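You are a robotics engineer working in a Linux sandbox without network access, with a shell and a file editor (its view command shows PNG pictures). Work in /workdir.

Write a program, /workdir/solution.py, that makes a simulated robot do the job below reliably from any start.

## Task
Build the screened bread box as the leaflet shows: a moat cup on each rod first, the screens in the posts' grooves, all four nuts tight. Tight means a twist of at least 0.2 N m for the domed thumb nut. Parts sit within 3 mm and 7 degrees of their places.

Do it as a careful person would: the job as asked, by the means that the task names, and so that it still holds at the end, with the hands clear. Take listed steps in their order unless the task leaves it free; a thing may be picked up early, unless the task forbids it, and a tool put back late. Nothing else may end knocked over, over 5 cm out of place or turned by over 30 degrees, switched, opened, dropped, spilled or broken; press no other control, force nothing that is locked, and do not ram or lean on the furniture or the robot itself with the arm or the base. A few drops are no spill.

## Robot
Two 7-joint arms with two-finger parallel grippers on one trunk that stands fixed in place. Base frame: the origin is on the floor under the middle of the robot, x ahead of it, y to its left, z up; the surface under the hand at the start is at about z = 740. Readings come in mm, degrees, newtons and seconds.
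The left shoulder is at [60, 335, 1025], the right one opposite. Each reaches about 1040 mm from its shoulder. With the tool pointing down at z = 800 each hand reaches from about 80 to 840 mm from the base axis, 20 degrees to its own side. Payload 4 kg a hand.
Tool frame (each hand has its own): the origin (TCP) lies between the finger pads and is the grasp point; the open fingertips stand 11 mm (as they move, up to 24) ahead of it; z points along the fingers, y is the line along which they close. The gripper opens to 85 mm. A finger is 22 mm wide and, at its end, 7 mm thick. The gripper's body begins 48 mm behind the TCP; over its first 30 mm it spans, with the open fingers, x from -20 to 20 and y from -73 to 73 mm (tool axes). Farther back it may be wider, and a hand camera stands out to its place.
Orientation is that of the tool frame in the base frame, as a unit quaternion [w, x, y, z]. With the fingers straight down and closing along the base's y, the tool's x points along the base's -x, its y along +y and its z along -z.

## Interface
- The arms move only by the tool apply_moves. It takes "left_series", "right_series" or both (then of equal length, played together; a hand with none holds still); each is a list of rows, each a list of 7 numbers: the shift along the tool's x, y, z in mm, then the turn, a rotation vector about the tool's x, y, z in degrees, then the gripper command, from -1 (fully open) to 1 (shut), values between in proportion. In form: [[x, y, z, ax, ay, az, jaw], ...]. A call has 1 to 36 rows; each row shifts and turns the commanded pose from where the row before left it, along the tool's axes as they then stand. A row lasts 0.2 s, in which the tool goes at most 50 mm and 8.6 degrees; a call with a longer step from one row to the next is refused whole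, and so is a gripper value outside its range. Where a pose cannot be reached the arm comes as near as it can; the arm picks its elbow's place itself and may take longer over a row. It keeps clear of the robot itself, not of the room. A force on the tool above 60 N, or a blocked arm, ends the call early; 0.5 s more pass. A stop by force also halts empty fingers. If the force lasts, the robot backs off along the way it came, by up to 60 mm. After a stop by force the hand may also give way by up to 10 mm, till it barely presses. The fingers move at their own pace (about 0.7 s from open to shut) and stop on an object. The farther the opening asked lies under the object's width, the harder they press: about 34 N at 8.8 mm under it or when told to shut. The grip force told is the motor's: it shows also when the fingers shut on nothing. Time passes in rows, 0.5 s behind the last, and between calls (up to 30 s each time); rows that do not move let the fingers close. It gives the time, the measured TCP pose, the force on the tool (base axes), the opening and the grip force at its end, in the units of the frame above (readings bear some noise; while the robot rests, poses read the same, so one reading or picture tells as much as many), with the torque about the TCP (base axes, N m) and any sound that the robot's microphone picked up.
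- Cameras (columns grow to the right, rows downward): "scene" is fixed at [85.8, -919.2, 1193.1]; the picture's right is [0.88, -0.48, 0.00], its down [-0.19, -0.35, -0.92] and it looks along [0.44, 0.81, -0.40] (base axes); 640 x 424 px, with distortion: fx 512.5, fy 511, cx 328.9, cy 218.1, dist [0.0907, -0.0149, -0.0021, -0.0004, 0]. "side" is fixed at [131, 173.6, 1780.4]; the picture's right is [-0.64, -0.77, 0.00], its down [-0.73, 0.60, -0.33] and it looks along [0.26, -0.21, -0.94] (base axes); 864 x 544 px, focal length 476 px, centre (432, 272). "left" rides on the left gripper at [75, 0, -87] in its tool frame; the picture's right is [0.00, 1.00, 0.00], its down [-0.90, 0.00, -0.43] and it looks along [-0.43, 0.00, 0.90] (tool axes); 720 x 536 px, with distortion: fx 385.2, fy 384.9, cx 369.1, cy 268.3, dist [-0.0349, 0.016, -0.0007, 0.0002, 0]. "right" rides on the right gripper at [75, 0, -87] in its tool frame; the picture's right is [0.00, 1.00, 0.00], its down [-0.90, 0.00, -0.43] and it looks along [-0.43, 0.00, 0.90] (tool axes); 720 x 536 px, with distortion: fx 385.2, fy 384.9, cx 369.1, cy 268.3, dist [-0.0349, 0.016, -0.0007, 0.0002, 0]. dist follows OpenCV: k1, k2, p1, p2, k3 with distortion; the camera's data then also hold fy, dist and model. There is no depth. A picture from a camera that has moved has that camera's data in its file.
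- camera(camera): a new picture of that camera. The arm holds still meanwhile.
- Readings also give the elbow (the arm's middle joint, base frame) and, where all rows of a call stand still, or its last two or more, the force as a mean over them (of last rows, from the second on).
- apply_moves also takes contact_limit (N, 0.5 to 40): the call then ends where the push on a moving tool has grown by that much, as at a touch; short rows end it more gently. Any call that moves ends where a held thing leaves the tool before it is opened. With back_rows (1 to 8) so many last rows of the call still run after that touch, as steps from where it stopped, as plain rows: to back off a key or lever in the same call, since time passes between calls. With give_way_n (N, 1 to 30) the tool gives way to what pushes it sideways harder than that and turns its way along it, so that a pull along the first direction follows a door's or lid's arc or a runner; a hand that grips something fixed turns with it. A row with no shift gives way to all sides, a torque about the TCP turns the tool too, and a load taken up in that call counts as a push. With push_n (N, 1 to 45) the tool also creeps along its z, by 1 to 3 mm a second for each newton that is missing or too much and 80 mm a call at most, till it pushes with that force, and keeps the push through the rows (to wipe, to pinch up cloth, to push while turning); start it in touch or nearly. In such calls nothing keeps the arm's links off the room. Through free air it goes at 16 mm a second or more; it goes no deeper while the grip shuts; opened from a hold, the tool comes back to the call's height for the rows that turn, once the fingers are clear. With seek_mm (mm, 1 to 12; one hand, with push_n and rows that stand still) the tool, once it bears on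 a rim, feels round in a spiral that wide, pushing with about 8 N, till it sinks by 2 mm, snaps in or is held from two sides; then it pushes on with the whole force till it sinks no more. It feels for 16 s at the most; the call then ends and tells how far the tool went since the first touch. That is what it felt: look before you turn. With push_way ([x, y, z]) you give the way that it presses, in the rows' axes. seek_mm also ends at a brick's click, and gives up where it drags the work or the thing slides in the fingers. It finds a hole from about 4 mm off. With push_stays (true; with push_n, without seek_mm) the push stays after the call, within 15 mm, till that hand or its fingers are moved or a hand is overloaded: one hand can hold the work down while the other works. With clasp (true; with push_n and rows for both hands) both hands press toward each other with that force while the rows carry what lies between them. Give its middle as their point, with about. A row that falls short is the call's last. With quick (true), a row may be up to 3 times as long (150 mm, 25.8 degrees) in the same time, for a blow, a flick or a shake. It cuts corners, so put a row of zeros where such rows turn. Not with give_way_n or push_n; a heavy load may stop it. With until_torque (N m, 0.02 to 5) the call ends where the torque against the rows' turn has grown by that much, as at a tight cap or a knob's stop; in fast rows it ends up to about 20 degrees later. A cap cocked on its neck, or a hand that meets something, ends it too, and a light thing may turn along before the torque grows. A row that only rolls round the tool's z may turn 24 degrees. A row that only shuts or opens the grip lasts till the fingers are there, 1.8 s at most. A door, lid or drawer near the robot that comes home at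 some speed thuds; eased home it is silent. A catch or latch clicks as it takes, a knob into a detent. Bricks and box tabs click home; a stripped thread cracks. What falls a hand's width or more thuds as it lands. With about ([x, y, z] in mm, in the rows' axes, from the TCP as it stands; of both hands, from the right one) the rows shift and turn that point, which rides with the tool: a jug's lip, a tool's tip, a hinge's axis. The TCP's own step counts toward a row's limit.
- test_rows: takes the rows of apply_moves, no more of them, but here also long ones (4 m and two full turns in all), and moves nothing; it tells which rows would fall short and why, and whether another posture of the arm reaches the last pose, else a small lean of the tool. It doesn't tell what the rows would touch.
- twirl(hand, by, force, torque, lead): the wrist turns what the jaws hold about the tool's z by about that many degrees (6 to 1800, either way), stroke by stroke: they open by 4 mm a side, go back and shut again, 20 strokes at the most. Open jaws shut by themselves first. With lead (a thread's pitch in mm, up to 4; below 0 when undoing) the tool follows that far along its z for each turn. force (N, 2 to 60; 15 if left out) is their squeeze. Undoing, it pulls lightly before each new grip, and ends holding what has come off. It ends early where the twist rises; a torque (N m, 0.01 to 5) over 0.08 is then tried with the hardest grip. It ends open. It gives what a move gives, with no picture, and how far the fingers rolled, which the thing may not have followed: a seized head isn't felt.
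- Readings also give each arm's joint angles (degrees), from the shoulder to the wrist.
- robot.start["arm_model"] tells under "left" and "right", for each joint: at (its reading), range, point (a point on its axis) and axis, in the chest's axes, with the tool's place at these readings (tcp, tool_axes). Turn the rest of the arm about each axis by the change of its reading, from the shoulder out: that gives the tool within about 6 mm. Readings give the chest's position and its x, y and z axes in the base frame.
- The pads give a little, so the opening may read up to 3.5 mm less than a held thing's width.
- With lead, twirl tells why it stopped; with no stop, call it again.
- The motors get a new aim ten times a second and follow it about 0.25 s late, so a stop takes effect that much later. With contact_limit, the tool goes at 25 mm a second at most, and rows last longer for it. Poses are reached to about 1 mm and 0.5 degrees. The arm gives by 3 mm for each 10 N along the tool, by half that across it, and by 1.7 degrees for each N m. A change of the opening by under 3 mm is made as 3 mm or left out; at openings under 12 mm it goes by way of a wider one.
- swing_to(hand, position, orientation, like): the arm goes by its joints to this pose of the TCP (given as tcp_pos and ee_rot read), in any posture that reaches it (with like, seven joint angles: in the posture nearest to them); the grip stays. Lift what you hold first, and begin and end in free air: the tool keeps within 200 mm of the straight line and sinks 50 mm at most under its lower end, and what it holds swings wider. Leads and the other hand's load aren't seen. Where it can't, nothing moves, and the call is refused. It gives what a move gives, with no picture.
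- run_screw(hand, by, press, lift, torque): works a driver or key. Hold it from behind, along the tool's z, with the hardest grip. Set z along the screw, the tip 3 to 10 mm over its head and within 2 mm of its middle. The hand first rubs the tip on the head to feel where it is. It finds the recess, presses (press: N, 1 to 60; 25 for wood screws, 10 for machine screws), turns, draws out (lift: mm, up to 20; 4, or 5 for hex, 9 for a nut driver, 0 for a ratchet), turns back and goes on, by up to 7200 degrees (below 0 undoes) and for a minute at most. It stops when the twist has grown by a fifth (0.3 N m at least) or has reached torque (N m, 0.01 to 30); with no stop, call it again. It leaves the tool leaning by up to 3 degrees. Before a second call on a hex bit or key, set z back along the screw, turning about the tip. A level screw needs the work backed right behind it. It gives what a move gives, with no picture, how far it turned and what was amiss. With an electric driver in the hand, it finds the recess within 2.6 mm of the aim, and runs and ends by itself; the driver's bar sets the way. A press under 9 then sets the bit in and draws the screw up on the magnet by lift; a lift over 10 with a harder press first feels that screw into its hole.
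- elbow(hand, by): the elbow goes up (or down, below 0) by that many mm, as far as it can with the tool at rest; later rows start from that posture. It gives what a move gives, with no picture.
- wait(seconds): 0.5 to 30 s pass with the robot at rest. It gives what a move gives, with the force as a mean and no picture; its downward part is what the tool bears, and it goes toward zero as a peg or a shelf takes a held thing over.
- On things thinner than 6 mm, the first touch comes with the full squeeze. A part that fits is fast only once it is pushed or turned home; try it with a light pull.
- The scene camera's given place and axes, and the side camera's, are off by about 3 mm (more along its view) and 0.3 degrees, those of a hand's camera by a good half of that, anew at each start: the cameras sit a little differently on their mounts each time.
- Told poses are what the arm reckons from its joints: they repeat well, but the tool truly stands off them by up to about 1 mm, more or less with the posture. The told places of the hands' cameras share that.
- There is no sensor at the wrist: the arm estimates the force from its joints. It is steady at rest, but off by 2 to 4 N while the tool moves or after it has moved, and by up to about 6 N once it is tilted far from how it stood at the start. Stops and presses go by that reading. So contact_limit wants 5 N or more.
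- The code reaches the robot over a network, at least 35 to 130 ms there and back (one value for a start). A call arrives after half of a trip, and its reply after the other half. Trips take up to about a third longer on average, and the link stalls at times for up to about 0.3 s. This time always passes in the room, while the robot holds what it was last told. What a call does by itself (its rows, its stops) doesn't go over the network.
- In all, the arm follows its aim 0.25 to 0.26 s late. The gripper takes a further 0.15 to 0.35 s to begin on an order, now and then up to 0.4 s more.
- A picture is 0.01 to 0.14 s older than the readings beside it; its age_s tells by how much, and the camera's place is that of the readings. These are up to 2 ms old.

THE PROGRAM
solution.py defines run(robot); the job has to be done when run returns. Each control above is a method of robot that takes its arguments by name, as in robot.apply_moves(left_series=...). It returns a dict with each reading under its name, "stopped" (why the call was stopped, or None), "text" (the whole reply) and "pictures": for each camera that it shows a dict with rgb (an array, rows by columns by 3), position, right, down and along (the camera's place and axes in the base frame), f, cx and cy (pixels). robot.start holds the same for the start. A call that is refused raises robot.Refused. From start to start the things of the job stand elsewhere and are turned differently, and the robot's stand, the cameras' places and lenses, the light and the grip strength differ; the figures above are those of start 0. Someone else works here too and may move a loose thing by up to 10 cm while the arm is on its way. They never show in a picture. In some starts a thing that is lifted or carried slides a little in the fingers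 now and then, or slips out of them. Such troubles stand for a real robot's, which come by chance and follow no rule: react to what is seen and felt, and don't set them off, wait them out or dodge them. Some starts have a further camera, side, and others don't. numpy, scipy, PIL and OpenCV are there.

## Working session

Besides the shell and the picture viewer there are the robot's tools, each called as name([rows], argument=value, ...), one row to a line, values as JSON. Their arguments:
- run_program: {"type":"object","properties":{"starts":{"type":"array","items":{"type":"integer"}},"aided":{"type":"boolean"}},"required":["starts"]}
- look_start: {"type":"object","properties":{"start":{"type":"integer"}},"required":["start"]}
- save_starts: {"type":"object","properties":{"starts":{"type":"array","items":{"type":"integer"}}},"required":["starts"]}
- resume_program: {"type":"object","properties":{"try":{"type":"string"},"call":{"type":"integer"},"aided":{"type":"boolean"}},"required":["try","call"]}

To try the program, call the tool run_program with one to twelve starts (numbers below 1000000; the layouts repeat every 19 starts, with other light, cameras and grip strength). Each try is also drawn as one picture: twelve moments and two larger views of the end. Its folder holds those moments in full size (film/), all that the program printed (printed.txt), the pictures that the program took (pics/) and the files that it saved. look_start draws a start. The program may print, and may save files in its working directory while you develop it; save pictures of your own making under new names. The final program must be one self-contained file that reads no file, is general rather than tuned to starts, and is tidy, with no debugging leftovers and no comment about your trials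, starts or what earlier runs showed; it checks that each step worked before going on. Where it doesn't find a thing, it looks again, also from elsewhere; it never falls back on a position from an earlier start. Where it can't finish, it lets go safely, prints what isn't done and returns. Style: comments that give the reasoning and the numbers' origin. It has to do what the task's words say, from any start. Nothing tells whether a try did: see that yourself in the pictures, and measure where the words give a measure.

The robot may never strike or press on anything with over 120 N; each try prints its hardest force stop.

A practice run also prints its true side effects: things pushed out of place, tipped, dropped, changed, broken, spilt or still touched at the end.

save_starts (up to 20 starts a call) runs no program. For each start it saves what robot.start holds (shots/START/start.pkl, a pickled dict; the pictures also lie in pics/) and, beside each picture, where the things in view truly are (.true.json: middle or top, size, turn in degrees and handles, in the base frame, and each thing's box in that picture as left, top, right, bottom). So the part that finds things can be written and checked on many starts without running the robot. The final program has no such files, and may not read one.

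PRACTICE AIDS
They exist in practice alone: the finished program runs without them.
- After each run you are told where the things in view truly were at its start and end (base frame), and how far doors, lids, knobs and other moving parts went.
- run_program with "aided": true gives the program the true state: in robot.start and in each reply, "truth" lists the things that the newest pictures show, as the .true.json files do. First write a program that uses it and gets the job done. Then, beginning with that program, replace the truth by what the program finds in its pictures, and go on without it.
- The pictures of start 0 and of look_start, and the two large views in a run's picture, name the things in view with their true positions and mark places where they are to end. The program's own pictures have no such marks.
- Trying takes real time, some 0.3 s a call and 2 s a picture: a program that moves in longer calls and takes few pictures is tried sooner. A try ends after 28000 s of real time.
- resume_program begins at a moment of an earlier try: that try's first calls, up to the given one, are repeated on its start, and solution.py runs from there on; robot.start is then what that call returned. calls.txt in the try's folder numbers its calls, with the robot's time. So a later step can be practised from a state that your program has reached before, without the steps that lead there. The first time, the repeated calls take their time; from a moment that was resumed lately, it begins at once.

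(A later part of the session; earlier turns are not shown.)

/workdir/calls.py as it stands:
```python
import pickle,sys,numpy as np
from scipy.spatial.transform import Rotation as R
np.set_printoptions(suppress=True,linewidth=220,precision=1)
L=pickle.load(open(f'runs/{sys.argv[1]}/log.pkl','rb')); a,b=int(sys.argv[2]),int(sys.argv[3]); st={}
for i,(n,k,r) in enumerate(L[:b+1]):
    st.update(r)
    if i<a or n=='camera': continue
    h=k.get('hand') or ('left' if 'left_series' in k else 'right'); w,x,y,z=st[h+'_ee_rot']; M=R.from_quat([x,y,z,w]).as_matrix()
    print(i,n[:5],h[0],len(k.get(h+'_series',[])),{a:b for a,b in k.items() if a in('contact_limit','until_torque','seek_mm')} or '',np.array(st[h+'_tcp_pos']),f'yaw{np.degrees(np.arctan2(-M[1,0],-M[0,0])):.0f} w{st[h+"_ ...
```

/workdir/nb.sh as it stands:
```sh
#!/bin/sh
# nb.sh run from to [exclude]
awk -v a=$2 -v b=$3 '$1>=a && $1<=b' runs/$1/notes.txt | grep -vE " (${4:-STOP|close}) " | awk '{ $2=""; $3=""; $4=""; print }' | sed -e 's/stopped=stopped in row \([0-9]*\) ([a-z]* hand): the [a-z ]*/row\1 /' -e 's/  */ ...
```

```bash
cd /workdir && cat src/b_shapes.py; cat src/f_plan.py
```

```text
# ------------------------------------------------------------------ the kit
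# Sizes were measured in hand camera pictures. A part's origin is the middle of its underside.

TABLE = 740.0
ROD_TIP, PLINTH_TOP = 181.0, 16.0                       # over the table
RODS = np.array([(90.0, 70), (90, -70), (-90, -70), (-90, 70)])
PITCH = 1.0                                              # of the rods' thread
TIGHT = 0.2                                              # N m, as the task says
SIDE_BY_SIDE = turn(X, 90)                               # lays a prism's axis along y


def rectangle(x, y):
    return np.array([(x, y), (-x, y), (-x, -y), (x, -y)], float)


def circle(radius, middle=(0, 0)):
    count = 12 if radius < 5 else 32
    angles = np.arange(count) * 2 * np.pi / count
    return middle + radius / np.cos(np.pi / count) * np.column_stack([np.cos(angles), np.sin(angles)])


def prism(outline, low, high, parts='top foot sides', pose=np.eye(4), spacing=2.5):
    """Samples along the edges of an upright prism; a hole has its outline clockwise.
    A sample is a 5 x 3 array: the point, the edge's direction, the normals of the two faces that
    meet there, and flags (an edge of a round side shows only as its contour; the top outline)."""
    corners = np.column_stack([outline, np.zeros(len(outline))])
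    ahead = np.roll(corners, -1, 0)
    normals = np.cross(unit(ahead - corners), Z)
    edges = []
    for a, b, normal, before in zip(corners, ahead, normals, np.roll(normals, 1, 0)):
        if 'top' in parts:
            edges.append((a + high * Z, b + high * Z, Z, normal, (0, 1, 0)))
        if 'foot' in parts:
            edges.append((a + low * Z, b + low * Z, -Z, normal, (0, 0, 0)))
        if 'sides' in parts:
            edges.append((a + low * Z, a + high * Z, before, normal, (before @ normal > 0.5, 0, 0)))
    samples = []
    for a, b, one, other, flags in edges:
        count = max(round(np.linalg.norm(b - a) / spacing), 1)
        samples += [(a + (b - a) * (k + 0.5) / count, unit(b - a), one, other, flags) for k in range(count)]
    return placed(pose, np.array(samples, float))


def star(outer, inner, points):
    """A star outline with notches on the y axis."""
    angles = np.pi / 2 + np.arange(2 * points) * np.pi / points
    return np.tile([inner, outer], points)[:, None] * np.column_stack([np.cos(angles), np.sin(angles)])


def dome(radius, low, high):
    """Samples like those of a prism, for the contour of half an ellipsoid."""
    def at(longitude, latitude):
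        ball = moved(turn(Z, longitude) @ turn(Y, -latitude), X)
        return ball * (radius, radius, high - low) + low * Z, unit(ball / (radius, radius, high - low))

    samples = []
    for a, b in itertools.product(range(0, 360, 12), range(8, 88, 16)):
        for p, q in (6, 0), (0, 8):          # the edges toward the next facet round, and the next one up
            run = at(a + p + q, b + q + p)[0] - at(a + p - q, b + q - p)[0]
            samples.append((at(a + p, b + q)[0], unit(run), at(a, b)[1], at(a + 2 * p, b + 2 * q)[1], (1, 0, 0)))
    return np.array(samples, float)


def disc_boxes(radius, heights):
    """Boxes that together make the octagon inside a cylinder."""
    bar = box(radius * np.cos(np.pi / 8), radius * np.sin(np.pi / 8), heights)[None]
    return [placed(turn(Z, 45 * k), bar)[0] for k in range(4)]


def holes(height):
    return [prism(circle(3.8, rod)[::-1], 0, height, 'top') for rod in RODS]


class Shape:
    """A kind of thing: the edges to measure it by, boxes for what it hides and blocks, and the
    turn about its z axis after which it looks the same (0 for a round thing). It is first
    spotted by a patch of colour: (colour, half length, half width, height) of a top face.
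    chance is the share of its edges that a wrong guess may match; right ones match twice that.
    lookalikes are changes of its pose after which its patch looks much the same, and rocking
    tells by how much it may rest higher, and turned about its x and y axes."""

    def __init__(self, name, period, patch, edges, boxes, chance=0.27, lookalikes=(), rocking=(0.3, 0.1, 0.1)):
        self.name, self.period, self.patch, self.chance = name, period, patch, chance
        self.lookalikes, self.rocking = [np.eye(4), *lookalikes], rocking
        self.edges, self.boxes = np.concatenate(edges), np.array(boxes)
        self.height = (self.boxes[:, 0, 2] + self.boxes[:, 4, 2]).max()
        self.round = period < 90         # it fits its seat however it is turned
        self.spins = [turn(Z, angle) for angle in range(0, 360, period or 15)]


def screen_shape(name, half):
    """A screen has a frame 10.6 mm wide, and may lean in its slot of the rack."""
    window = shift(z=51.7) @ SIDE_BY_SIDE
    return Shape(name, 180, ('pine', half, 3, 104),
                 [prism(rectangle(half, 3), 0, 104, spacing=4),
                  prism(rectangle(half - 10.6, 41.6)[::-1], -3, 3, 'top foot', window, 6)],
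                 [box(half, 3, (0, 104))], lookalikes=[shift(10.6), shift(-10.6)], rocking=(0.3, 1.5, 0.1))


PLINTH = Shape('plinth', 180, ('wood', 118, 98, PLINTH_TOP),
               [prism(rectangle(117.5, 97.5), 1.2, 15.3, 'top foot', spacing=6)]
               + [prism(circle(2.8, rod), PLINTH_TOP, 180.5, 'top sides', spacing=5) for rod in RODS],
               [box(117.5, 97.5, (1.2, 15.3))]
               + [box((x - 2, x + 2), (y - 2, y + 2), (PLINTH_TOP, ROD_TIP)) for x, y in RODS])
CUP = Shape('cup', 0, ('teal', 23, 23, 16),
            [prism(circle(22.75), 0, 16.5), prism(circle(20)[::-1], 0, 16.5, 'top'),
             prism(circle(7.85), 4, 32.2, 'top sides'), prism(circle(3.5)[::-1], 0, 32.2, 'top')],
            disc_boxes(22.7, (0, 16.5)) + disc_boxes(7.8, (0, 32)))
FLOOR = Shape('floor board', 180, ('wood', 105, 85, 12),
              [prism(rectangle(105, 85), 0.1, 12.7, 'top foot', spacing=6),
               prism(rectangle(101.5, 81.5)[::-1], 8, 12.7, 'top', spacing=6)] + holes(8),
              [box(105, 85, (0, 8))] + [box(105, (s * 81.5, s * 85), (8, 12.7)) for s in (1, -1)]
              + [box((s * 101.5, s * 105), 85, (8, 12.7)) for s in (1, -1)])
POST = Shape('post', 360, ('wood', 11, 11, 105),     # its grooves face its +x and +y
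             [prism(np.array([(-11, -11), (11, -11), (11, -3.7), (6, -3.7), (6, 3.7), (11, 3.7), (11, 11),
                              (3.7, 11), (3.7, 6), (-3.7, 6), (-3.7, 11), (-11, 11)]), 0, 105),
              prism(circle(3.75)[::-1], 0, 105, 'top')],
             [box((-11, 6), (-11, 6), (0, 105)), box((3.7, 11), (3.7, 11), (0, 105)),
              box(11, (-11, -3.7), (0, 105)), box((-11, -3.7), 11, (0, 105))],
             chance=0.33, lookalikes=[turn(Z, angle) for angle in (90, 180, 270)])
FALLEN_POST = Shape('fallen post', 180, ('wood', 52, 11, 22),     # one of its ends may lie on something
                    [prism(rectangle(52.5, 11), 0, 22, spacing=3)], [box(52.5, 11, (0, 22))], chance=0.33,
                    lookalikes=[shift(z=0.9 * abs(slope)) @ turn(Y, slope) for slope in (10, -10, 20, -20)],
                    rocking=(4, 5, 5))
LONG_SCREEN, SHORT_SCREEN = screen_shape('long screen', 83), screen_shape('short screen', 63)
ROOF = Shape('roof', 360, ('wood', 61, 46, 14),   # the hatch's knob lies toward its -y
             [prism(rectangle(105.3, 85.3), 0, 8, 'top foot', spacing=6),
              prism(rectangle(60.8, 45.8), 8, 14, 'top', spacing=6),
              prism(circle(7.1, (0, -28)), 14, 32, 'top')] + holes(8),
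             [box(105, 85, (0, 8)), box(61, (-46, 54), (8, 14)), box(5, (-33, -23), (14, 32))],
             lookalikes=[turn(Z, 180)])
NUT = Shape('nut', 36, ('brass', 12.5, 12.5, 14),
            [prism(star(13, 11.8, 10), 4.8, 13.8, spacing=2), prism(circle(8.4), 0, 4.8, 'foot sides'),
             dome(11.4, 13.8, 19.5)],
            disc_boxes(12.2, (4.8, 13.8)) + disc_boxes(8.4, (0, 17)), chance=0.17)


# ------------------------------------------------------------------ planning

SWING_GAP = 12       # the least room for a swing, whose path is known only roughly


def raised(pose, z):
    return at_height(pose, max(pose[2, 3], z))


def along(poses, mm, degrees):
    return [poses[0]] + [pose for a, b in zip(poses, poses[1:]) for pose in steps(a, b, mm, degrees)]


# A route is a list of (tool pose, opening). These are the routes for a grip and a pose of its part.

def taking(grip, pose):
    route = [(pose @ tool, opening) for tool, opening in grip.take]
    return [(raised(route[0][0], HIGH), route[0][1]), *route, (raised(pose, OVER_RODS) @ grip.hold, SHUT)]


def leaving(grip, pose):
    route = [(pose @ tool, opening) for tool, opening in grip.leave]
    return [*route, (raised(route[-1][0], HIGH), route[-1][1])]


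def placing(grip, pose, short=0.0):
    return [(over @ grip.hold, grip.width) for over in (raised(pose, OVER_RODS), shift(z=short) @ pose)] \
        + leaving(grip, pose)


def giving(grip, pose):
    return [(pose @ grip.hold, 36), (pose @ grip.hold @ shift(z=-60), 36)]


def receiving(grip, pose):
    """It begins with a look from above, since a hand at the board's level sees only its edge."""
    at, back = giving(grip, pose)
    return [(shift(z=70) @ back[0], 36), back, at]


def carrying(start, end, long_way):
    """Poses from start to end at the height of the higher one, turning the short way round or the long."""
    first, last = raised(start, end[2, 3]), raised(end, start[2, 3])
    change = difference(last, first)
    if long_way:
        change[3:] -= 360 * unit(change[3:])
    return [start] + [nudged(first, change * k / 6) for k in range(7)] + [end]


def room(route, obstacles):
    """The least gap of the hand along a route. The fingers have to work close to things, so 5 mm
    are added to theirs, and the table (the first obstacle) is left out."""
    least = np.inf
    for (a, _), (b, opening) in zip(route, route[1:]):
        boxes = placed(along([a, b], 20, 15), hand_boxes(opening))
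        least = min(least, clearance(boxes[:, :4], obstacles[1:], 20).min() + 5,
                    clearance(boxes[:, 4:], obstacles, 20).min())
    return least


def strain(arm, poses):
    """A quick guess at how awkward poses are: by how far the wrist, 310 mm behind the TCP, is out
    of its easy range from the shoulder or over on the other arm's side, and by how far the hand
    points back at the shoulder."""
    poses = np.array(poses)
    wrist = poses[:, :3, 3] - 310 * poses[:, :3, 2]
    reach, across = wrist - arm.chain.points[1], np.maximum(30 - arm.side * wrist[:, 1], 0)
    distance = np.linalg.norm(reach, axis=1)
    backward = -(unit(reach) * poses[:, :3, 2]).sum(1)
    return (np.maximum(abs(distance - 540) - 130, 0) / 6 + across / 25 + np.maximum(backward - 0.3, 0) * 30).max()


def swing_room(arm, start, end, obstacles):
    joints = np.linspace(start, end, int(abs(end - start).max() / 2) + 2)
    hand = placed(arm.chain.forward(joints)[0], hand_boxes(arm.opening))
    return min(clearance(hand, obstacles).min(), clearance(arm.chain.links(joints), obstacles).min())


def posture_for(arm, poses, obstacles):
    """The posture at the first pose, open to a swing from home, from which the arm gets through
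    all the poses best, and the degrees that it then has to spare."""
    joints = arm.chain.postures(poses[0])
    if len(joints):
        trace, ease = arm.chain.follow(joints, along(poses, 40, 8))
        for k in np.argsort(-np.minimum(ease, 30) + abs(joints - arm.joints).max(1) / 40)[:5]:
            if ease[k] > 0 and clearance(arm.chain.links(trace[::2, k]), obstacles).min() > 10 \
                    and swing_room(arm, HOME, joints[k], obstacles) > SWING_GAP:
                return joints[k], ease[k]
    return None, -np.inf


# A part's way has one leg, or several where it is handed over. An end of a leg has the hand's
# route, the part's pose, and the obstacles. spin is the share of that pose which only tells
# apart turns that look alike.
End = collections.namedtuple('End', 'route pose obstacles spin part seat cost', defaults=(np.eye(4), None, None, 0))
Leg = collections.namedtuple('Leg', 'arm grip origin goal long_way joints worth')


def plan_leg(arms, grips, origins, goals, doubts):
    """The best leg from one of the origins to one of the goals, or None. doubts counts the
    troubles that each arm has had with each grip."""
    def options(grip, ends):
        for end in ends:
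            route = end.route(grip, end.pose)
            poses = [pose for pose, _ in route]
            costs = {arm: strain(arm, poses) for arm in arms}
            gap = room(route, end.obstacles) if min(costs.values()) < 25 else 0
            if gap > 2:
                yield end, poses, {arm: cost + end.cost + 10 - min(gap, 15) / 1.5 for arm, cost in costs.items()}

    ranked = []
    for grip in grips:
        takes = list(options(grip, origins))
        places = takes and list(options(grip, goals))
        for (origin, take, take_cost), (goal, place, place_cost) in itertools.product(takes, places):
            angle = np.degrees(np.arccos(np.clip((np.sum(take[-1][:3, :3] * place[0][:3, :3]) - 1) / 2, -1, 1)))
            for arm, long_way in itertools.product(arms, {False, angle > 110 and tilt_of(goal.pose) < 1}):
                cost = grip.cost + 5 * doubts[arm, grip] + take_cost[arm] + place_cost[arm]
                ranked.append((cost + abs(360 * long_way - angle) / 40, (arm, grip, origin, goal, long_way), take, place))
    ranked.sort(key=lambda entry: entry[0])

    known = {}

    def reachable(arm, poses):
        if (arm, id(poses)) not in known:
            joints = arm.chain.postures(poses[0])
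            known[arm, id(poses)] = clearance(placed(poses, BODY), arm.other.parked).min() > 0 \
                and len(joints) and arm.chain.follow(joints, along(poses, 40, 8))[1].max() > 3
        return known[arm, id(poses)]

    best, tries = None, collections.Counter()
    for cost, choice, take, place in ranked:
        arm, grip, origin, goal, long_way = choice
        keys = (arm, id(take)), (arm, id(place))
        if best and 5 - cost < best.worth or tries.total() > 400:
            break
        # Few tries with each take and each place leave time for quite other ways.
        if max(tries[key] for key in keys) >= 3 or not (reachable(arm, take) and reachable(arm, place)):
            continue
        tries.update(keys)
        carry, load = carrying(take[-1], place[0], long_way), origin.part.shape.boxes
        gaps = clearance(placed(along(carry, 30, 10) @ inv(grip.hold), load), goal.obstacles)
        if room([(pose, grip.width) for pose in carry], goal.obstacles) < 8 or gaps.min() < min(8, *gaps[[0, -1]]) - 1:
            continue
        around = np.concatenate([origin.obstacles, placed(origin.pose, load), arm.other.parked])
        joints, ease = posture_for(arm, take + carry + place, around)
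        worth = min(ease, 15) / 3 - cost
        if ease > 3 and (best is None or worth > best.worth):
            best = Leg(*choice, joints, worth)
    return best


def station(yaw):
    """Where a board is handed over: above all else, and far enough out for the two wrists, which
    are nearer to the shoulders when the hands meet at a right angle than when they face each other."""
    return upright((760 if yaw % 90 else 600, 0, 1140), yaw)


def after_giving(leg):
    """The origins for the other hand, which takes the part over at the end of a leg."""
    arm, grip, part = leg.arm, leg.grip, leg.origin.part
    take, hold = [pose for pose, _ in leg.origin.route(grip, leg.origin.pose)], leg.goal.pose @ grip.hold
    trace, _ = arm.chain.follow(leg.joints[None], along(take + carrying(take[-1], hold, leg.long_way), 40, 8))
    obstacles = np.concatenate([leg.goal.obstacles, placed(hold, hand_boxes(36)), arm.chain.links(trace[-1])[0]])
    return [End(receiving, leg.goal.pose @ spin, obstacles, spin, part) for spin in part.shape.spins]


def plan_way(arms, step, origins, goals, doubts):
    """The fewest legs that bring a part to a seat, or None. A level hand cannot turn a board by
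    a quarter, so a board may pass from hand to hand, once or twice."""
    stations = [[End(giving, station(yaw) @ spin, goals[0].obstacles) for spin in step.shape.spins]
                for yaw in range(0, step.shape.period, 45) if step in BOARDS]
    fronts = [([], [arm], origins) for arm in arms] if stations else [([], arms, origins)]
    for handovers in range(3):
        ways = [legs + [plan_leg(hands, step.grips, ends, goals, doubts)] for legs, hands, ends in fronts]
        ways = [legs for legs in ways if legs[-1]]
        if ways or handovers == 2:
            return max(ways, key=lambda legs: sum(leg.worth for leg in legs), default=None)
        onward = [(legs, plan_leg(hands, step.grips, ends, meeting, doubts))
                  for legs, hands, ends in fronts for meeting in stations]
        fronts = [(legs + [leg], [leg.arm.other], after_giving(leg)) for legs, leg in onward if leg]


STROKE_ROW = 7.2     # degrees; a row may turn by 8.6


def stroking(pose, grip, sweep):
    """The hand's poses in one stroke that turns a part clockwise."""
    return [pose @ turn(Z, -angle) @ grip.hold for angle in np.arange(0, sweep + 1, STROKE_ROW)]


def plan_strokes(arms, pose, grips, spins, sweeps, obstacles, doubts):
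    """The arm and its posture, and the grip, spin and sweep for turning a seated part, or None."""
    ranked = []
    for grip, spin, sweep in itertools.product(grips, spins, sweeps):
        poses = stroking(pose @ spin, grip, sweep)
        poses = [raised(poses[0], HIGH + 10), *poses[:-1:5], *poses[::-5]]
        gap = room([(pose, grip.opening) for pose in poses], obstacles)
        ranked += [(grip.cost * 2 + 5 * doubts[arm, grip] + strain(arm, poses) - min(gap, 15) / 1.5 - sweep / 12,
                    poses, arm, (grip, spin, sweep)) for arm in arms if gap > 3]
    found = []
    for cost, poses, arm, stroke in sorted(ranked, key=lambda entry: entry[0])[:80]:
        joints, ease = posture_for(arm, poses, np.concatenate([obstacles, arm.other.parked]))
        if ease > 4 and clearance(placed(poses, BODY), arm.other.parked).min() > 0:
            found.append((min(ease, 20) / 2 - cost, (arm, joints, *stroke)))
        if len(found) == 8:
            break
    return max(found, key=lambda entry: entry[0])[1] if found else None


def viewpoint(helper, points, blind, elevations, screening, obstacles):
    """A posture from which the helper's camera sees the points well, and sees them across the
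    directions blind, along which other views tell little."""
    middle, ranked = points.mean(0), []
    size = np.linalg.norm(points - middle, axis=1).max()
    for bearing, elevation, extra in itertools.product(range(0, 360, 15), elevations, (0, 70)):
        # The camera looks 25.5 degrees off the tool. The points go 10 degrees off the picture's
        # middle, away from the fingers.
        tool = downward(bearing, 90 - elevation - 15.5)
        sight = turn(Z, bearing)[:3, :3] @ (np.cos(np.radians(elevation)), 0, -np.sin(np.radians(elevation)))
        eye = middle - sight * (190 + size + extra)
        tool = shift(*eye) @ tool @ shift(*-CAMERA[:3, 3])
        cost = strain(helper, [tool])
        if cost < 16 and clearance(placed([tool], hand_boxes(FULL_OPENING)), obstacles)[0] > 30:
            shown = 1 - hidden(eye, points, screening).mean()
            ranked.append((shown * np.prod(1 - (blind @ sight) ** 2) - extra / 500 - cost / 50, tool))
    for _, tool in sorted(ranked, key=lambda entry: -entry[0])[:25]:
        joints, _ = posture_for(helper, [tool], obstacles)
        if joints is not None:
            return joints
    return None
```

```bash
cd /workdir && cat src/a_geo.py src/d_sight.py
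```

```text
"""Builds the screened bread box: cups, floor, posts, screens, roof, nuts.

Lengths are in mm and angles in degrees, in the base frame unless a comment says otherwise.
Every part goes the same way: find it, plan grip and path, look again from close by, take it,
line it up with its seat as both hand cameras see it, feel it down, let go, and look at the result.
"""
import collections
import functools
import itertools

import cv2
import numpy as np
from scipy.linalg import block_diag
from scipy.spatial.transform import Rotation

X, Y, Z = np.eye(3)


class Trouble(Exception):
    """A step did not work out; the text says what was seen or felt."""


# ------------------------------------------------------------------ poses (4 x 4 matrices)

def shift(x=0.0, y=0.0, z=0.0):
    pose = np.eye(4)
    pose[:3, 3] = x, y, z
    return pose


def turn(axis, degrees=1.0):
    """The rotation by the rotation vector axis * degrees."""
    pose = np.eye(4)
    pose[:3, :3] = Rotation.from_rotvec(np.radians(np.multiply(axis, degrees))).as_matrix()
    return pose


def frame(origin, x, z):
    """The pose at origin whose z axis is z and whose x axis is as near to x as can be."""
    z = unit(z)
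    y = unit(np.cross(z, x))
    pose = shift(*origin)
    pose[:3, :3] = np.column_stack([np.cross(y, z), y, z])
    return pose


def unit(v):
    return v / np.maximum(np.linalg.norm(v, axis=-1, keepdims=True), 1e-9)


def inv(pose):
    return np.linalg.inv(pose)


def moved(pose, points):
    return points @ pose[:3, :3].T + pose[:3, 3]


def upright(position, yaw):
    return shift(*position) @ turn(Z, yaw)


def downward(yaw, lean=0.0):
    """The tool pointing down, then leaning so that it points toward the bearing yaw.
    With a lean above 0 the hand camera is on the low side."""
    return turn(Z, yaw) @ turn(Y, 180 - lean)


def yaw_of(pose):
    return np.degrees(np.arctan2(pose[1, 0], pose[0, 0]))


def tilt_of(pose):
    return np.degrees(np.arccos(np.clip(pose[2, 2], -1, 1)))


def wrap(angle, period=360):
    return (angle + period / 2) % period - period / 2


def at_height(pose, z):
    return shift(z=z - pose[2, 3]) @ pose


def difference(pose, other):
    """The shift and the rotation vector (base axes) that lead from other to pose."""
    spin = Rotation.from_matrix(pose[:3, :3] @ other[:3, :3].T).as_rotvec(degrees=True)
    return np.r_[pose[:3, 3] - other[:3, 3], spin]


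def nudged(pose, change):
    """The reverse of difference: pose, shifted and turned about its own origin."""
    result = turn(change[3:]) @ pose
    result[:3, 3] = pose[:3, 3] + change[:3]
    return result


def nearest(poses, pose):
    """The index of the nearest of some poses; a degree counts as a mm."""
    return int(np.argmin([np.linalg.norm(difference(each, pose)) for each in poses]))


def steps(start, end, mm, degrees):
    """Poses on the straight way from start to end, at most mm and degrees apart."""
    change = difference(end, start)
    count = int(max(np.linalg.norm(change[:3]) / mm, np.linalg.norm(change[3:]) / degrees)) + 1
    return [nudged(start, change * k / count) for k in range(1, count + 1)]


# ------------------------------------------------------------------ boxes
# A box is a 5 x 3 array: its middle, its three axes and its half sizes.

def box(x, y, z):
    """The box that spans the given ranges; a single number stands for plus and minus it."""
    ranges = np.array([(-r, r) if np.isscalar(r) else r for r in (x, y, z)], float)
    return np.vstack([ranges.mean(1), np.eye(3), abs(ranges[:, 1] - ranges[:, 0]) / 2])


def beam(a, b, half_width, half_depth):
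    """The box along the line from a to b."""
    a, b = np.asarray(a, float), np.asarray(b, float)
    along = unit(b - a)
    across = unit(np.cross(along, np.cross(X + 1e-3 * Y, along)))
    size = np.broadcast_arrays(half_width, half_depth, np.linalg.norm(b - a, axis=-1) / 2)
    return np.stack([(a + b) / 2, across, np.cross(along, across), along, np.stack(size, -1)], -2)


def placed(poses, boxes):
    """The boxes carried to a pose, or to each of many."""
    poses, boxes = np.asarray(poses)[..., None, :, :], np.asarray(boxes)
    result = boxes @ np.swapaxes(poses[..., :3, :3], -1, -2)
    result[..., 0, :] += poses[..., :3, 3]
    result[..., 4, :] = boxes[:, 4]
    return result


def clearance(moving, fixed, cap=40.0):
    """For each set of boxes in moving, the least gap to a fixed box (separating axis test)."""
    flat = moving.reshape(-1, 5, 3)
    local = np.einsum('kij,nkj->nki', fixed[:, 1:4], flat[:, None, 0] - fixed[:, 0])
    apart = np.linalg.norm(np.maximum(abs(local) - fixed[:, 4], 0), axis=2)
    i, k = np.nonzero(apart - np.linalg.norm(flat[:, 4], axis=1)[:, None] < cap)
    a, b = flat[i], fixed[k]
    crossed = np.cross(a[:, 1:4, None], b[:, None, 1:4]).reshape(-1, 9, 3)
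    axes = np.concatenate([a[:, 1:4], b[:, 1:4], unit(crossed)], 1)
    gap = abs(axes @ (a[:, 0] - b[:, 0])[..., None])
    for each in a, b:
        gap -= abs(axes @ each[:, 1:4].transpose(0, 2, 1)) @ each[:, 4, :, None]
    gap[np.linalg.norm(axes, axis=2) < 0.5] = -cap       # parallel edges give no axis
    least = np.full(len(flat), cap)
    np.minimum.at(least, i, gap.max((1, 2), initial=-cap))
    return least.reshape(moving.shape[:-2]).min(-1)


def hidden(eye, points, boxes):
    """Which points have a box between themselves and the eye. The boxes count as a little
    smaller than they are, so that none hides the edges on its own near side."""
    start = np.einsum('kij,kj->ki', boxes[:, 1:4], eye - boxes[:, 0])
    way = np.einsum('kij,nj->nki', boxes[:, 1:4], points - eye) + 1e-9
    half = np.copysign(np.maximum(boxes[:, 4] - 0.15, 0), way)
    enter, leave = ((-half - start) / way).max(2), ((half - start) / way).min(2)
    return ((enter < leave) & (enter < 1) & (leave > 0.1)).any(1)


# ------------------------------------------------------------------ measuring in pictures

# Range of hue (degrees), range of saturation and least value, wide enough for the cameras' casts.
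COLOURS = {'wood': ((8, 29), (0.22, 1), 0.1), 'pine': ((28, 41), (0.3, 0.62), 0.5),
           'brass': ((30, 70), (0.4, 1), 0.1), 'teal': ((172, 210), (0.2, 1), 0.05),
           'card': ((10, 72), (0, 0.25), 0.3), 'table': ((50, 145), (0.07, 0.3), 0.3)}
TABLE_TINT = np.array([0.89, 1, 0.86])     # red, green and blue of the table top, mean of many cameras


def coloured(rgb, colour):
    hue, saturation, value = cv2.split(cv2.cvtColor(rgb, cv2.COLOR_RGB2HSV))
    (low, high), (pale, deep), dark = COLOURS[colour]
    return (hue > low) & (hue < high) & (saturation >= pale) & (saturation <= deep) & (value > dark)


def spread_of(shifts, turns, pivot=np.eye(4)):
    """By how much a pose may be off: the standard deviations of shifts along the axes of a pivot
    frame and of turns about them. Each column is one such motion, in the pose's own frame."""
    axes, lever = pivot[:3, :3], np.cross(np.eye(3), pivot[:3, 3])
    motions = np.block([[axes, np.radians(lever @ axes)], [np.zeros((3, 3)), axes]])
    return motions * np.r_[np.broadcast_to(shifts, 3), np.broadcast_to(turns, 3)]


def sliding(shape, mm, degrees):
    """The spread of a thing on its support. A cup's turn cannot be seen."""
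    rise, roll, slope = shape.rocking
    return spread_of((mm, mm, rise), (roll, slope, degrees if shape.period else 0.01))


class Link:
    """A pose relative to the link before it in a chain, with where it is expected and its spread."""

    def __init__(self, pose, spread):
        self.pose, self.expected, self.spread = pose, pose, spread


def chained(links):
    """The pose of each link of a chain in the base frame."""
    return list(itertools.accumulate((link.pose for link in links), np.matmul))


class Thing:
    """A thing that lies on the table, sits on another thing, or is held by an arm."""

    def __init__(self, shape, pose, spread, carrier=None):
        self.shape, self.link, self.carrier = shape, Link(pose, spread), carrier
        self.seat = None                 # its pose on the plinth, once it is known to sit right

    @property
    def turned(self):
        """By how many degrees it is turned on its seat; only a post has the play for that."""
        return yaw_of(inv(self.seat) @ self.link.pose) if self.shape is POST else 0.0

    def reseat(self):
        """Rods and grooves keep a part within about a mm of its seat, so each measurement starts
        afresh from there. Its many edges pull hard, and the narrow spread keeps it from straying."""
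        spread = spread_of((0.3, 0.3, 0.1), (0.15, 0.15, 15 / self.shape.patch[1]))
        self.link = Link(self.seat @ turn(Z, self.turned), spread)

    def links(self, shot=None):
        if self.carrier is None:
            return [self.link]
        held_then = shot is not None and self.carrier in shot.tools
        return [shot.tools[self.carrier] if held_then else self.carrier.link, self.link]

    @property
    def pose(self):
        return chained(self.links())[-1]

    def boxes(self, shot=None):
        return placed(chained(self.links(shot))[-1], self.shape.boxes)


class Shot:
    """A hand camera's picture, with the arms as they stood."""

    def __init__(self, picture, arm):
        self.focal = np.array([picture['f'], picture['fy']])
        self.centre, self.distortion = np.array([picture['cx'], picture['cy']]), picture['dist']
        self.tools = {each: each.link for each in (arm, arm.other)}
        self.links = [arm.link, arm.mount]
        self.arms = np.concatenate([placed(arm.link.pose, hand_boxes(arm.width)[:-len(BODY)]), arm.other.boxes()])
        self.rgb = picture['rgb']
        # The lens blurs light, not pixel values: only with the gamma undone do edges lie true.
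        self.light = cv2.GaussianBlur((self.rgb.astype(np.float32) / 255) ** 2.2, (0, 0), 0.6)

    @property
    def pose(self):
        return chained(self.links)[-1]

    def project(self, points):
        """Pixels of points, and whether they lie in the picture."""
        local = moved(inv(self.pose), points)
        xy = np.clip(local[..., :2] / np.maximum(local[..., 2:], 1), -2, 2)
        k1, k2, p1, p2, k3 = self.distortion
        r2 = (xy ** 2).sum(-1, keepdims=True)
        xy = xy * (1 + r2 * (k1 + r2 * (k2 + r2 * k3)) + 2 * xy @ [[p2], [p1]]) + r2 * [p2, p1]
        pixels = xy * self.focal + self.centre
        inside = (pixels > 3) & (pixels < np.array(self.rgb.shape[1::-1]) - 4)
        return pixels, inside.all(-1) & (local[..., 2] > 20)

    def colour_at(self, colour, points):
        """For a grid of points: whether the picture has the colour there, and whether it shows them."""
        rgb = cv2.GaussianBlur(self.rgb, (3, 3), 0).astype(np.float32) / 255
        table = rgb[coloured(rgb, 'table')][::20]
        if len(table) > 1000:        # the table top serves to take out the camera's colour cast
            rgb *= TABLE_TINT / np.median(table / table[:, 1:2], 0)
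        mask = coloured(rgb, colour)
        pixels, inside = self.project(points)
        coarse = points[::6, ::6]
        free = ~hidden(self.pose[:3, 3], coarse.reshape(-1, 3), self.arms).reshape(coarse.shape[:2])
        shown = inside & free.repeat(6, 0).repeat(6, 1)[:len(points), :points.shape[1]]
        return sample(mask.astype(np.float32), pixels) * shown, shown


def sample(image, pixels):
    return cv2.remap(image, pixels.astype(np.float32), None, cv2.INTER_LINEAR, borderMode=cv2.BORDER_REPLICATE)


class Sighting:
    """The edges of one thing that should show in one shot, and for each of their samples the
    strongest edges that the picture has within reach (pixels) across it."""

    def __init__(self, thing, shot, screening, reach):
        links, camera = thing.links(shot), shot.pose
        pose, eye = chained(links)[-1], camera[:3, 3]
        edges = placed(pose, thing.shape.edges)
        facing = (edges[:, 2:4] @ (eye - edges[:, 0])[..., None])[..., 0] > 0
        keep = np.where(edges[:, 4, 0] > 0, facing[:, 0] != facing[:, 1], facing.any(1))
        keep[keep] = shot.project(edges[keep, 0])[1]
        keep[keep] = ~hidden(eye, edges[keep, 0], screening)
        points, ways = edges[keep, 0], edges[keep, 1]
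        self.thing, self.shot, self.index, self.count = thing, shot, np.flatnonzero(keep), len(points)
        if not self.count:
            return
        self.pixels = shot.project(points)[0]
        run = shot.project(points + ways)[0] - self.pixels
        along, self.pixels_per_mm = unit(run), np.linalg.norm(run, axis=1).max()
        self.across = along[:, ::-1] * (1, -1)
        # Samples that crowd within 4 pixels, or lie on an inner crease, count for less.
        self.share = np.minimum(np.linalg.norm(run, axis=1) * 0.7, 1) * np.where(facing[keep].all(1), 0.5, 1)
        self.offsets, self.strengths = self.peaks(along, reach)

        # How each sample moves across its edge (pixels) with each link of the two chains.
        slope = np.column_stack([((shot.project(points + 0.1 * axis)[0] - self.pixels) * self.across).sum(1)
                                 for axis in (X, Y, Z)]) * 10
        self.slopes = {}
        for sign, chain in (1, links), (-1, shot.links):
            for link, at in zip(chain, chained(chain)):
                block = np.hstack([slope @ at[:3, :3], np.radians(np.cross(points - at[:3, 3], slope)) @ at[:3, :3]])
                self.slopes[link] = self.slopes.get(link, 0) + sign * block

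    def peaks(self, along, reach):
        ticks = np.arange(-reach - 1, reach + 1.1, 0.5)
        line = self.pixels[:, None] + ticks[:, None] * self.across[:, None]
        strips = [sample(self.shot.light, line + side * along[:, None]) for side in (-1.5, 0, 1.5)]
        mean = sum(strips) / 3
        rise = np.linalg.norm(mean[:, 2:] - mean[:, :-2], axis=2)
        slant = np.linalg.norm(strips[2] - strips[0], axis=2)[:, 2:-2] / 3
        left, middle, right = rise[:, :-2], rise[:, 1:-1], rise[:, 2:]
        power = np.where((middle > left) & (middle >= right), np.maximum(middle - 1.5 * slant, 0), 0)
        where = ticks[2:-2] + 0.25 * (left - right) / np.minimum(left - 2 * middle + right, -1e-6)
        power *= 9 * (mean[:, 2:-2].mean(2) + 0.003) ** -0.75       # so that edges in shade count alike
        best = np.argsort(-power, axis=1)[:, :2 + int(reach) // 2]
        power = np.take_along_axis(power, best, 1)
        return np.take_along_axis(where, best, 1), power ** 2 / (power ** 2 + 1)   # grain gives about 0.25

    def pull(self, moves, blur):
        """For samples moved by so many pixels: how well each sits on an edge, and where that is."""
        weights = self.strengths * np.exp(-0.5 * ((self.offsets - moves[..., None]) / blur) ** 2)
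        return weights.max(-1), (weights * self.offsets).sum(-1) / (weights.sum(-1) + 1e-9)


def sightings(things, shots, others, reach):
    found = []
    for shot in shots:
        screening = np.concatenate([shot.arms, solid({*things, *others}, shot)])
        found += [Sighting(thing, shot, screening, reach) for thing in things]
    return [each for each in found if each.count > 3]


def agreement(seen):
    """The share of the edges in view that the pictures bear out."""
    total = sum(each.share.sum() for each in seen)
    return sum(each.share @ each.pull(np.zeros(1), 1.0)[0] for each in seen) / (total + 3)


def evidence(seen, thing=None):
    """How many edge samples, of all or of one thing, are borne out beyond chance. A few don't count."""
    return sum(each.share @ (each.pull(np.zeros(1), 1.0)[0] - each.thing.shape.chance)
               for each in seen if thing in (None, each.thing)) - 3


def top_evidence(seen):
    """The same for the top outline alone, which shows a post's grooves far better than its sides do."""
    return sum(each.share * each.thing.shape.edges[each.index, 4, 1] @ (each.pull(np.zeros(1), 1.0)[0] - 0.4)
               for each in seen)


def step_link(link, change):
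    link.pose = link.pose @ nudged(np.eye(4), change)


def search(link, things, shots, others, spread):
    """Moves a link to where the things' edges match best, within about spread."""
    seen = sightings(things, shots, others, 18)
    if not seen:
        return
    slopes = [each.slopes[link] @ spread for each in seen]
    tries = np.random.default_rng(0).normal(size=(300, 6)) * np.linspace(0, 1.3, 300)[:, None]
    for blur, kept in (2.5, 40), (2.0, 20), (1.5, 20), (1.2, 10), (1.0, 10), (0.8, 1):
        normal, pull, score = np.eye(6), 0, -0.5 * (tries ** 2).sum(1)
        for each, slope in zip(seen, slopes):
            match, target = each.pull(tries @ slope.T, blur)
            weight = each.share * match / (match + 0.1)
            normal = normal + (weight[:, None] * slope.T) @ slope
            pull, score = pull + (weight * target) @ slope, score + match @ each.share
        tries = np.linalg.solve(normal, pull[..., None])[np.argsort(-score)[:kept], :, 0]
    step_link(link, spread @ tries[0])


def relocate(link, things, shots, others, spread, guesses=()):
    """A search from where the link was last seen, from where it is expected, and from any further
    guesses. As long as the match is poor, it starts again from farther off."""
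    starts = [link.pose, *guesses] + [link.expected] * int(np.linalg.norm(difference(link.pose, link.expected)) > 2)
    jumps = np.random.default_rng(0).normal(size=(14, 6)) @ spread.T
    farther = [link.pose @ nudged(np.eye(4), jump * min(k / 3, 2.5)) for k, jump in enumerate(jumps, 1)]
    results = []
    for link.pose in starts + farther:
        search(link, things, shots, others, spread)
        seen = sightings(things, shots, others, 3)
        samples = sum(each.share.sum() for each in seen) + 1
        results.append((evidence(seen) / np.sqrt(samples), agreement(seen), link.pose))
        _, match, link.pose = max(results, key=lambda result: result[0])
        if len(results) >= len(starts) and match > 0.45:
            return


def fit(things, shots, others=(), blurs=(1.5, 1.0, 0.7)):
    """Adjusts things, tools and camera mounts together so that the things' edges fall on the
    pictures' edges, each within its spread. Returns the sightings as they then are."""
    for blur in blurs:
        seen = sightings(things, shots, others, 2 + 2 * blur)
        links = list(dict.fromkeys(link for each in seen for link in each.slopes))
        if not links:
            return seen
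        columns = [np.concatenate([6 * links.index(link) + np.arange(6) for link in each.slopes]) for each in seen]
        slopes = [np.hstack(list(each.slopes.values())) for each in seen]
        stiffness = block_diag(*(inv(link.spread @ link.spread.T) for link in links))
        back = np.concatenate([difference(inv(link.pose) @ link.expected, np.eye(4)) for link in links])
        change = np.zeros(len(back))
        for _ in range(4):
            normal, pull = stiffness.copy(), stiffness @ back
            for each, slope, column in zip(seen, slopes, columns):
                match, target = each.pull(slope @ change[column], blur)
                weight = each.share * match / (match + 0.1)     # a sample is good to about a pixel
                normal[np.ix_(column, column)] += (weight * slope.T) @ slope
                pull[column] += (weight * target) @ slope
            change = np.linalg.solve(normal, pull)
        for link, part in zip(links, change.reshape(-1, 6)):
            step_link(link, part)
    return sightings(things, shots, others, 3)


# ------------------------------------------------------------------ finding things

def colour_map(colour, z, shots, middle, reach, step):
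    """A level grid, and the share of the shots that have the colour at each of its points.
    The shots agree only on what truly lies at that height."""
    xs, ys = (np.arange(m - r, m + r, step) for m, r in zip(middle, np.broadcast_to(reach, 2)))
    grid = np.stack(np.meshgrid(xs, ys, [z], indexing='ij'), -1)[:, :, 0]
    votes, views = np.sum([shot.colour_at(colour, grid) for shot in shots], 0, dtype=np.float32)
    return grid, votes / (views + 0.5)


def spot(shape, foot, shots, middle, reach, count):
    """The likeliest rough poses of an upright thing, by its patch of colour, with their scores."""
    colour, length, width, height = shape.patch
    step, band = (3, 12) if width > 30 else (1.5, 5)
    grid, shares = colour_map(colour, foot + height, shots, middle, np.add(reach, length), step)

    def outside(x, y, yaw):
        c, s = np.cos(np.radians(yaw)), np.sin(np.radians(yaw))
        square = np.maximum(abs(c * x + s * y) - length, abs(c * y - s * x) - width)
        return np.hypot(x, y) - length if shape.round else square

    half = int((1.5 * length + band) / step)
    x, y = np.mgrid[-half:half + 1, -half:half + 1] * step
    best, yaws = np.full((2, *shares.shape), -1, np.float32)
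    for yaw in [0] if shape.round else np.arange(0, 90 if length == width else 180, min(100 / length, 10)):
        out = outside(x, y, yaw)
        inner, outer = (out < 0) & (out > -2 * band), (out > 0) & (out < band)
        score = cv2.filter2D(shares, -1, inner / inner.sum() - outer / outer.sum(), borderType=cv2.BORDER_CONSTANT)
        yaws[score > best], best = yaw, np.maximum(best, score)
    found = []
    while len(found) < count and best.max() > 0.15:
        peak = np.unravel_index(best.argmax(), best.shape)
        found.append((upright(grid[peak] - height * Z, yaws[peak]), best[peak]))
        best[outside(*(grid - grid[peak])[..., :2].transpose(2, 0, 1), yaws[peak]) < 6] = -1
    return found


def settle(thing, mm):
    """Expects a thing to stand level where it was last seen, give or take so many mm."""
    link = thing.link
    level = upright((*link.pose[:2, 3], link.expected[2, 3]), yaw_of(link.pose))
    link.expected = link.pose if thing.shape is FALLEN_POST else level
    link.spread = sliding(thing.shape, mm, 50 * mm / thing.shape.patch[1])


def tell_apart(thing, shots, others):
    """Of the poses in which a thing that stands free looks much the same, keeps the best match."""
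    start, ranked = thing.link.pose, []
    score = top_evidence if thing.shape is POST else evidence
    for change in thing.shape.lookalikes:
        thing.link.pose = start @ change
        search(thing.link, [thing], shots, others, sliding(thing.shape, 2, min(66 / thing.shape.patch[1], 10)))
        ranked.append((score(sightings([thing], shots, others, 3)), thing.link.pose))
    thing.link.pose = max(ranked, key=lambda entry: entry[0])[1]


def find(shape, foot, shots, others, middle, reach, count=1, fixtures=()):
    """Up to count things of a shape that rest at the height foot, clear of others and of fixtures."""
    _, length, width, _ = shape.patch
    rough, ranked = sliding(shape, 2.5, min(100 / length, 8)), []
    rough[0, 0] = max(2.5, length / 12)          # the patch tells least about the long way
    taken = np.concatenate([solid(others), *fixtures])
    for pose, colour in spot(shape, foot, shots, middle, reach, 2 * count + 12) if count else []:
        for change in shape.lookalikes if shape is FALLEN_POST else [np.eye(4)]:
            thing = Thing(shape, pose @ change, rough)
            if clearance(thing.boxes()[None], taken)[0] > -4:
                search(thing.link, [thing], shots, others, rough)
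                ranked.append((colour * evidence(sightings([thing], shots, others, 3)), thing))
    found = []
    for score, thing in sorted(ranked, key=lambda entry: -entry[0]):
        if score > 0 and len(found) < count and clearance(thing.boxes()[None], solid(found))[0] > -2:
            settle(thing, 5)
            found.append(thing)
    return found


def solid(things, shot=None):
    return np.concatenate([np.empty((0, 5, 3))] + [thing.boxes(shot) for thing in things])


def stands(shots, plinth):
    """Boxes for the two card stands behind the work, from where their bases begin. The taller
    one is 265 mm high and its top edge hangs 28 mm behind the front of its base."""
    x, y = plinth.pose[:2, 3]
    grid, shares = colour_map('card', TABLE + 3, shots, (x + 260, y), (170, 400), 5)
    bases = cv2.morphologyEx((shares > 0.45).astype(np.uint8), cv2.MORPH_OPEN, np.ones((3, 9), np.uint8))
    fronts = np.where(bases, grid[..., 0], np.inf).min(0).reshape(8, -1).min(1)
    # The outer strips go on beyond the table, where the room's floor has the colour of card.
    fronts[[0, -1]] = fronts[[1, -2]]
    fronts = np.minimum(fronts, np.median(fronts) + 20)
    return np.reshape([box((front + 15, front + 300), (y - 400 + 100 * k, y - 300 + 100 * k), (TABLE, TABLE + 275))
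                       for k, front in enumerate(fronts) if np.isfinite(front)], (-1, 5, 3))


def table_spots(shots, plinth):
    """Places in front of the work that have table top for 45 mm all round, small things apart."""
    x, y = plinth.pose[:2, 3]
    grid, shares = colour_map('table', TABLE, shots, (x - 150, y), (250, 440), 10)
    table = cv2.morphologyEx(np.pad(shares > 0.6, 9).astype(np.uint8), cv2.MORPH_CLOSE, np.ones((9, 9), np.uint8))
    inner = cv2.erode(table, np.ones((9, 9), np.uint8))[9:-9, 9:-9] > 0
    return grid[inner & (grid[..., 0] < x)]
```

```bash
cd /workdir && sh nb.sh 030_start52 540 620; python calls.py 030_start52 560 590; echo; sh nb.sh 030_start55 590 640
```

```text
547 measure match=[89, 0.48] built=[0.0] at=[ 568.3 -351.7 944.6] tilt=1.4
547 sunk mm=8.5
548 way what=over arm=left worth=-7
554 measure match=[222, 0.56, 190, 0.65, 72, 0.59] built=[0.0, 0.0, 0.0] at=[ 764.1 5.7 1145.5] tilt=1.4
564 measure match=[78, 0.52] built=[0.0] at=[ 766.9 9.6 1145.8] tilt=1.8
564 sunk mm=1.1
568 measure match=[88, 0.52, 241, 0.66] built=[0.54, 0.68] at=[562.8 -52.1 954.5] tilt=0.3
571 measure match=[86, 0.51, 285, 0.65] built=[0.52, 0.66] at=[556.9 -51.9 925.5] tilt=0.1
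571 line miss=[ 0.99 0.29 -0.44 -0.1 0.14 -0.04] offset=1.15
574 measure match=[83, 0.51, 283, 0.66] built=[0.54, 0.67] at=[556.2 -51.9 926.4] tilt=0.1
574 line miss=[ 0.02 0.54 0.43 -0.09 0.09 0.07] offset=0.7
577 measure match=[86, 0.5, 289, 0.64] built=[0.56, 0.7] at=[556.3 -52.1 913.1] tilt=0.3
577 down height=12.2  force=[-0.8, -3.1, 2.1]
583 measure match=[237, 0.62, 287, 0.63] built=[0.55, 0.68] at=[556.5 -51.3 909.3] tilt=0.1
583 trouble what=the roof does not sit right
613 doubtful match=0.62 at=[556.9 -51. 908.2] tilt=0.4
613 survey plint556,-52,166 floor557,-51,-14 roof557,-51,166 long 573,16,-14 long 539,-119,166 short643,-74,76 short469,-30,-104 post486,38,
613 trouble what=there is no way for a roof to its seat
560 apply r 2  [ 593.8 -105.2 1192.5] yaw120 w36.3 [ 0.  2. -1.]  
561 apply r 2  [ 579.1 -124.6 1232.4] yaw120 w36.3 [ 2.  2. -1.]  
562 apply r 2  [ 564.9 -144.9 1272.2] yaw120 w36.3 [-0.  1. -1.]  
563 swing r 0  [ 425.1 -498.2 1116.1] yaw155 w36.3 [ 1.  0. -0.]  
565 apply l 21  [578.2  32.4 958.4] yaw166 w8.1 [ 1. -2.  1.]  
566 swing r 0  [ 396.2  -51.1 1086.1] yaw-0 w36.3 [ 1. -2.  1.]  
569 apply l 8 {'contact_limit': 15} [575.7  32.3 929.1] yaw163 w8.1 [ 1. -2. -0.]  
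572 apply l 3 {'contact_limit': 15} [575.   32.3 930.1] yaw163 w8.1 [ 1. -2. -1.]  
575 apply l 7 {'contact_limit': 6} [575.3  32.5 916.9] yaw163 w8.1 [-1. -3.  2.]  
578 apply l 1  [575.2  32.6 918.8] yaw163 w16.1 [-0. -2.  4.]  
579 apply l 6 {'contact_limit': 12} [587.2  78.2 918.2] yaw166 w16.4 [-0. -2.  1.]  
580 apply l 8 {'contact_limit': 12} [589.2  87.2 978.7] yaw166 w16.1 [ 1. -4.  1.]  
581 apply l 1  [589.2  87.1 978.4] yaw166 w16.1 [ 1. -4.  1.]  
584 swing r 0  [ 425.3 -498.5 1115.7] yaw155 w36.3 [ 2. -1. -0.]  
585 apply l 2  [ 574.4  107.6 1018.7] yaw166 w16.4 [ 2. -2.  2.]  
586 swing l 0  [ 424.3  498.8 1116.4] yaw-155 w16.4 [-1. -2.  1.]  
587 swing l 0  [ 414.1  389.9 1043.6] yaw0 w16.4 [-1.  1.  0.]  
588 apply l 1  [ 414.2  389.9 1043.7] yaw0 w16.4 [-1.  1.  0.]  
590 apply l 7  [ 434.5  120.3 1045.1] yaw0 w16.4 [-1. -0. -0.]  

590 measure match=[88, 0.58] built=[0.0] at=[ 622.2 -253.5 952.2] tilt=1.2
590 sunk mm=1.4
591 way what=over arm=right worth=-3
597 measure match=[242, 0.59, 91, 0.57, 87, 0.6] built=[0.0, 0.0, 0.0] at=[ 612.2 -5.4 1140.1] tilt=1.5
604 measure match=[70, 0.49] built=[0.0] at=[ 618.3 -4.5 1134.8] tilt=3.2
604 sunk mm=4.5
608 measure match=[67, 0.4, 264, 0.59] built=[0.6, 0.61] at=[609.5 3.1 955.1] tilt=1.2
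611 measure match=[67, 0.43, 295, 0.63] built=[0.46, 0.64] at=[606.3 4.4 925.3] tilt=0.1
611 line miss=[-0.3 0.02 -0.62 -0.01 -0.03 0.37] offset=1.15
614 measure match=[67, 0.43, 292, 0.62] built=[0.46, 0.65] at=[606.4 4.3 925.7] tilt=0.1
614 line miss=[-0.22 -0.2 -0.19 -0.01 -0.1 0.38] offset=1.19
617 measure match=[67, 0.46, 291, 0.62] built=[0.49, 0.64] at=[607.2 4.5 925.6] tilt=0.1
617 line miss=[ 0.51 -0.11 -0.36 0.06 -0.07 -0.16] offset=0.88
620 measure match=[67, 0.4, 299, 0.64] built=[0.51, 0.64] at=[607. 4.2 912.8] tilt=0.3
620 down height=11.8  force=[-3.6, -0.5, 5.1]
626 measure match=[240, 0.54, 293, 0.67] built=[0.63, 0.64] at=[605.6 3.7 909.3] tilt=0.1
626 trouble what=the roof does not sit right
```

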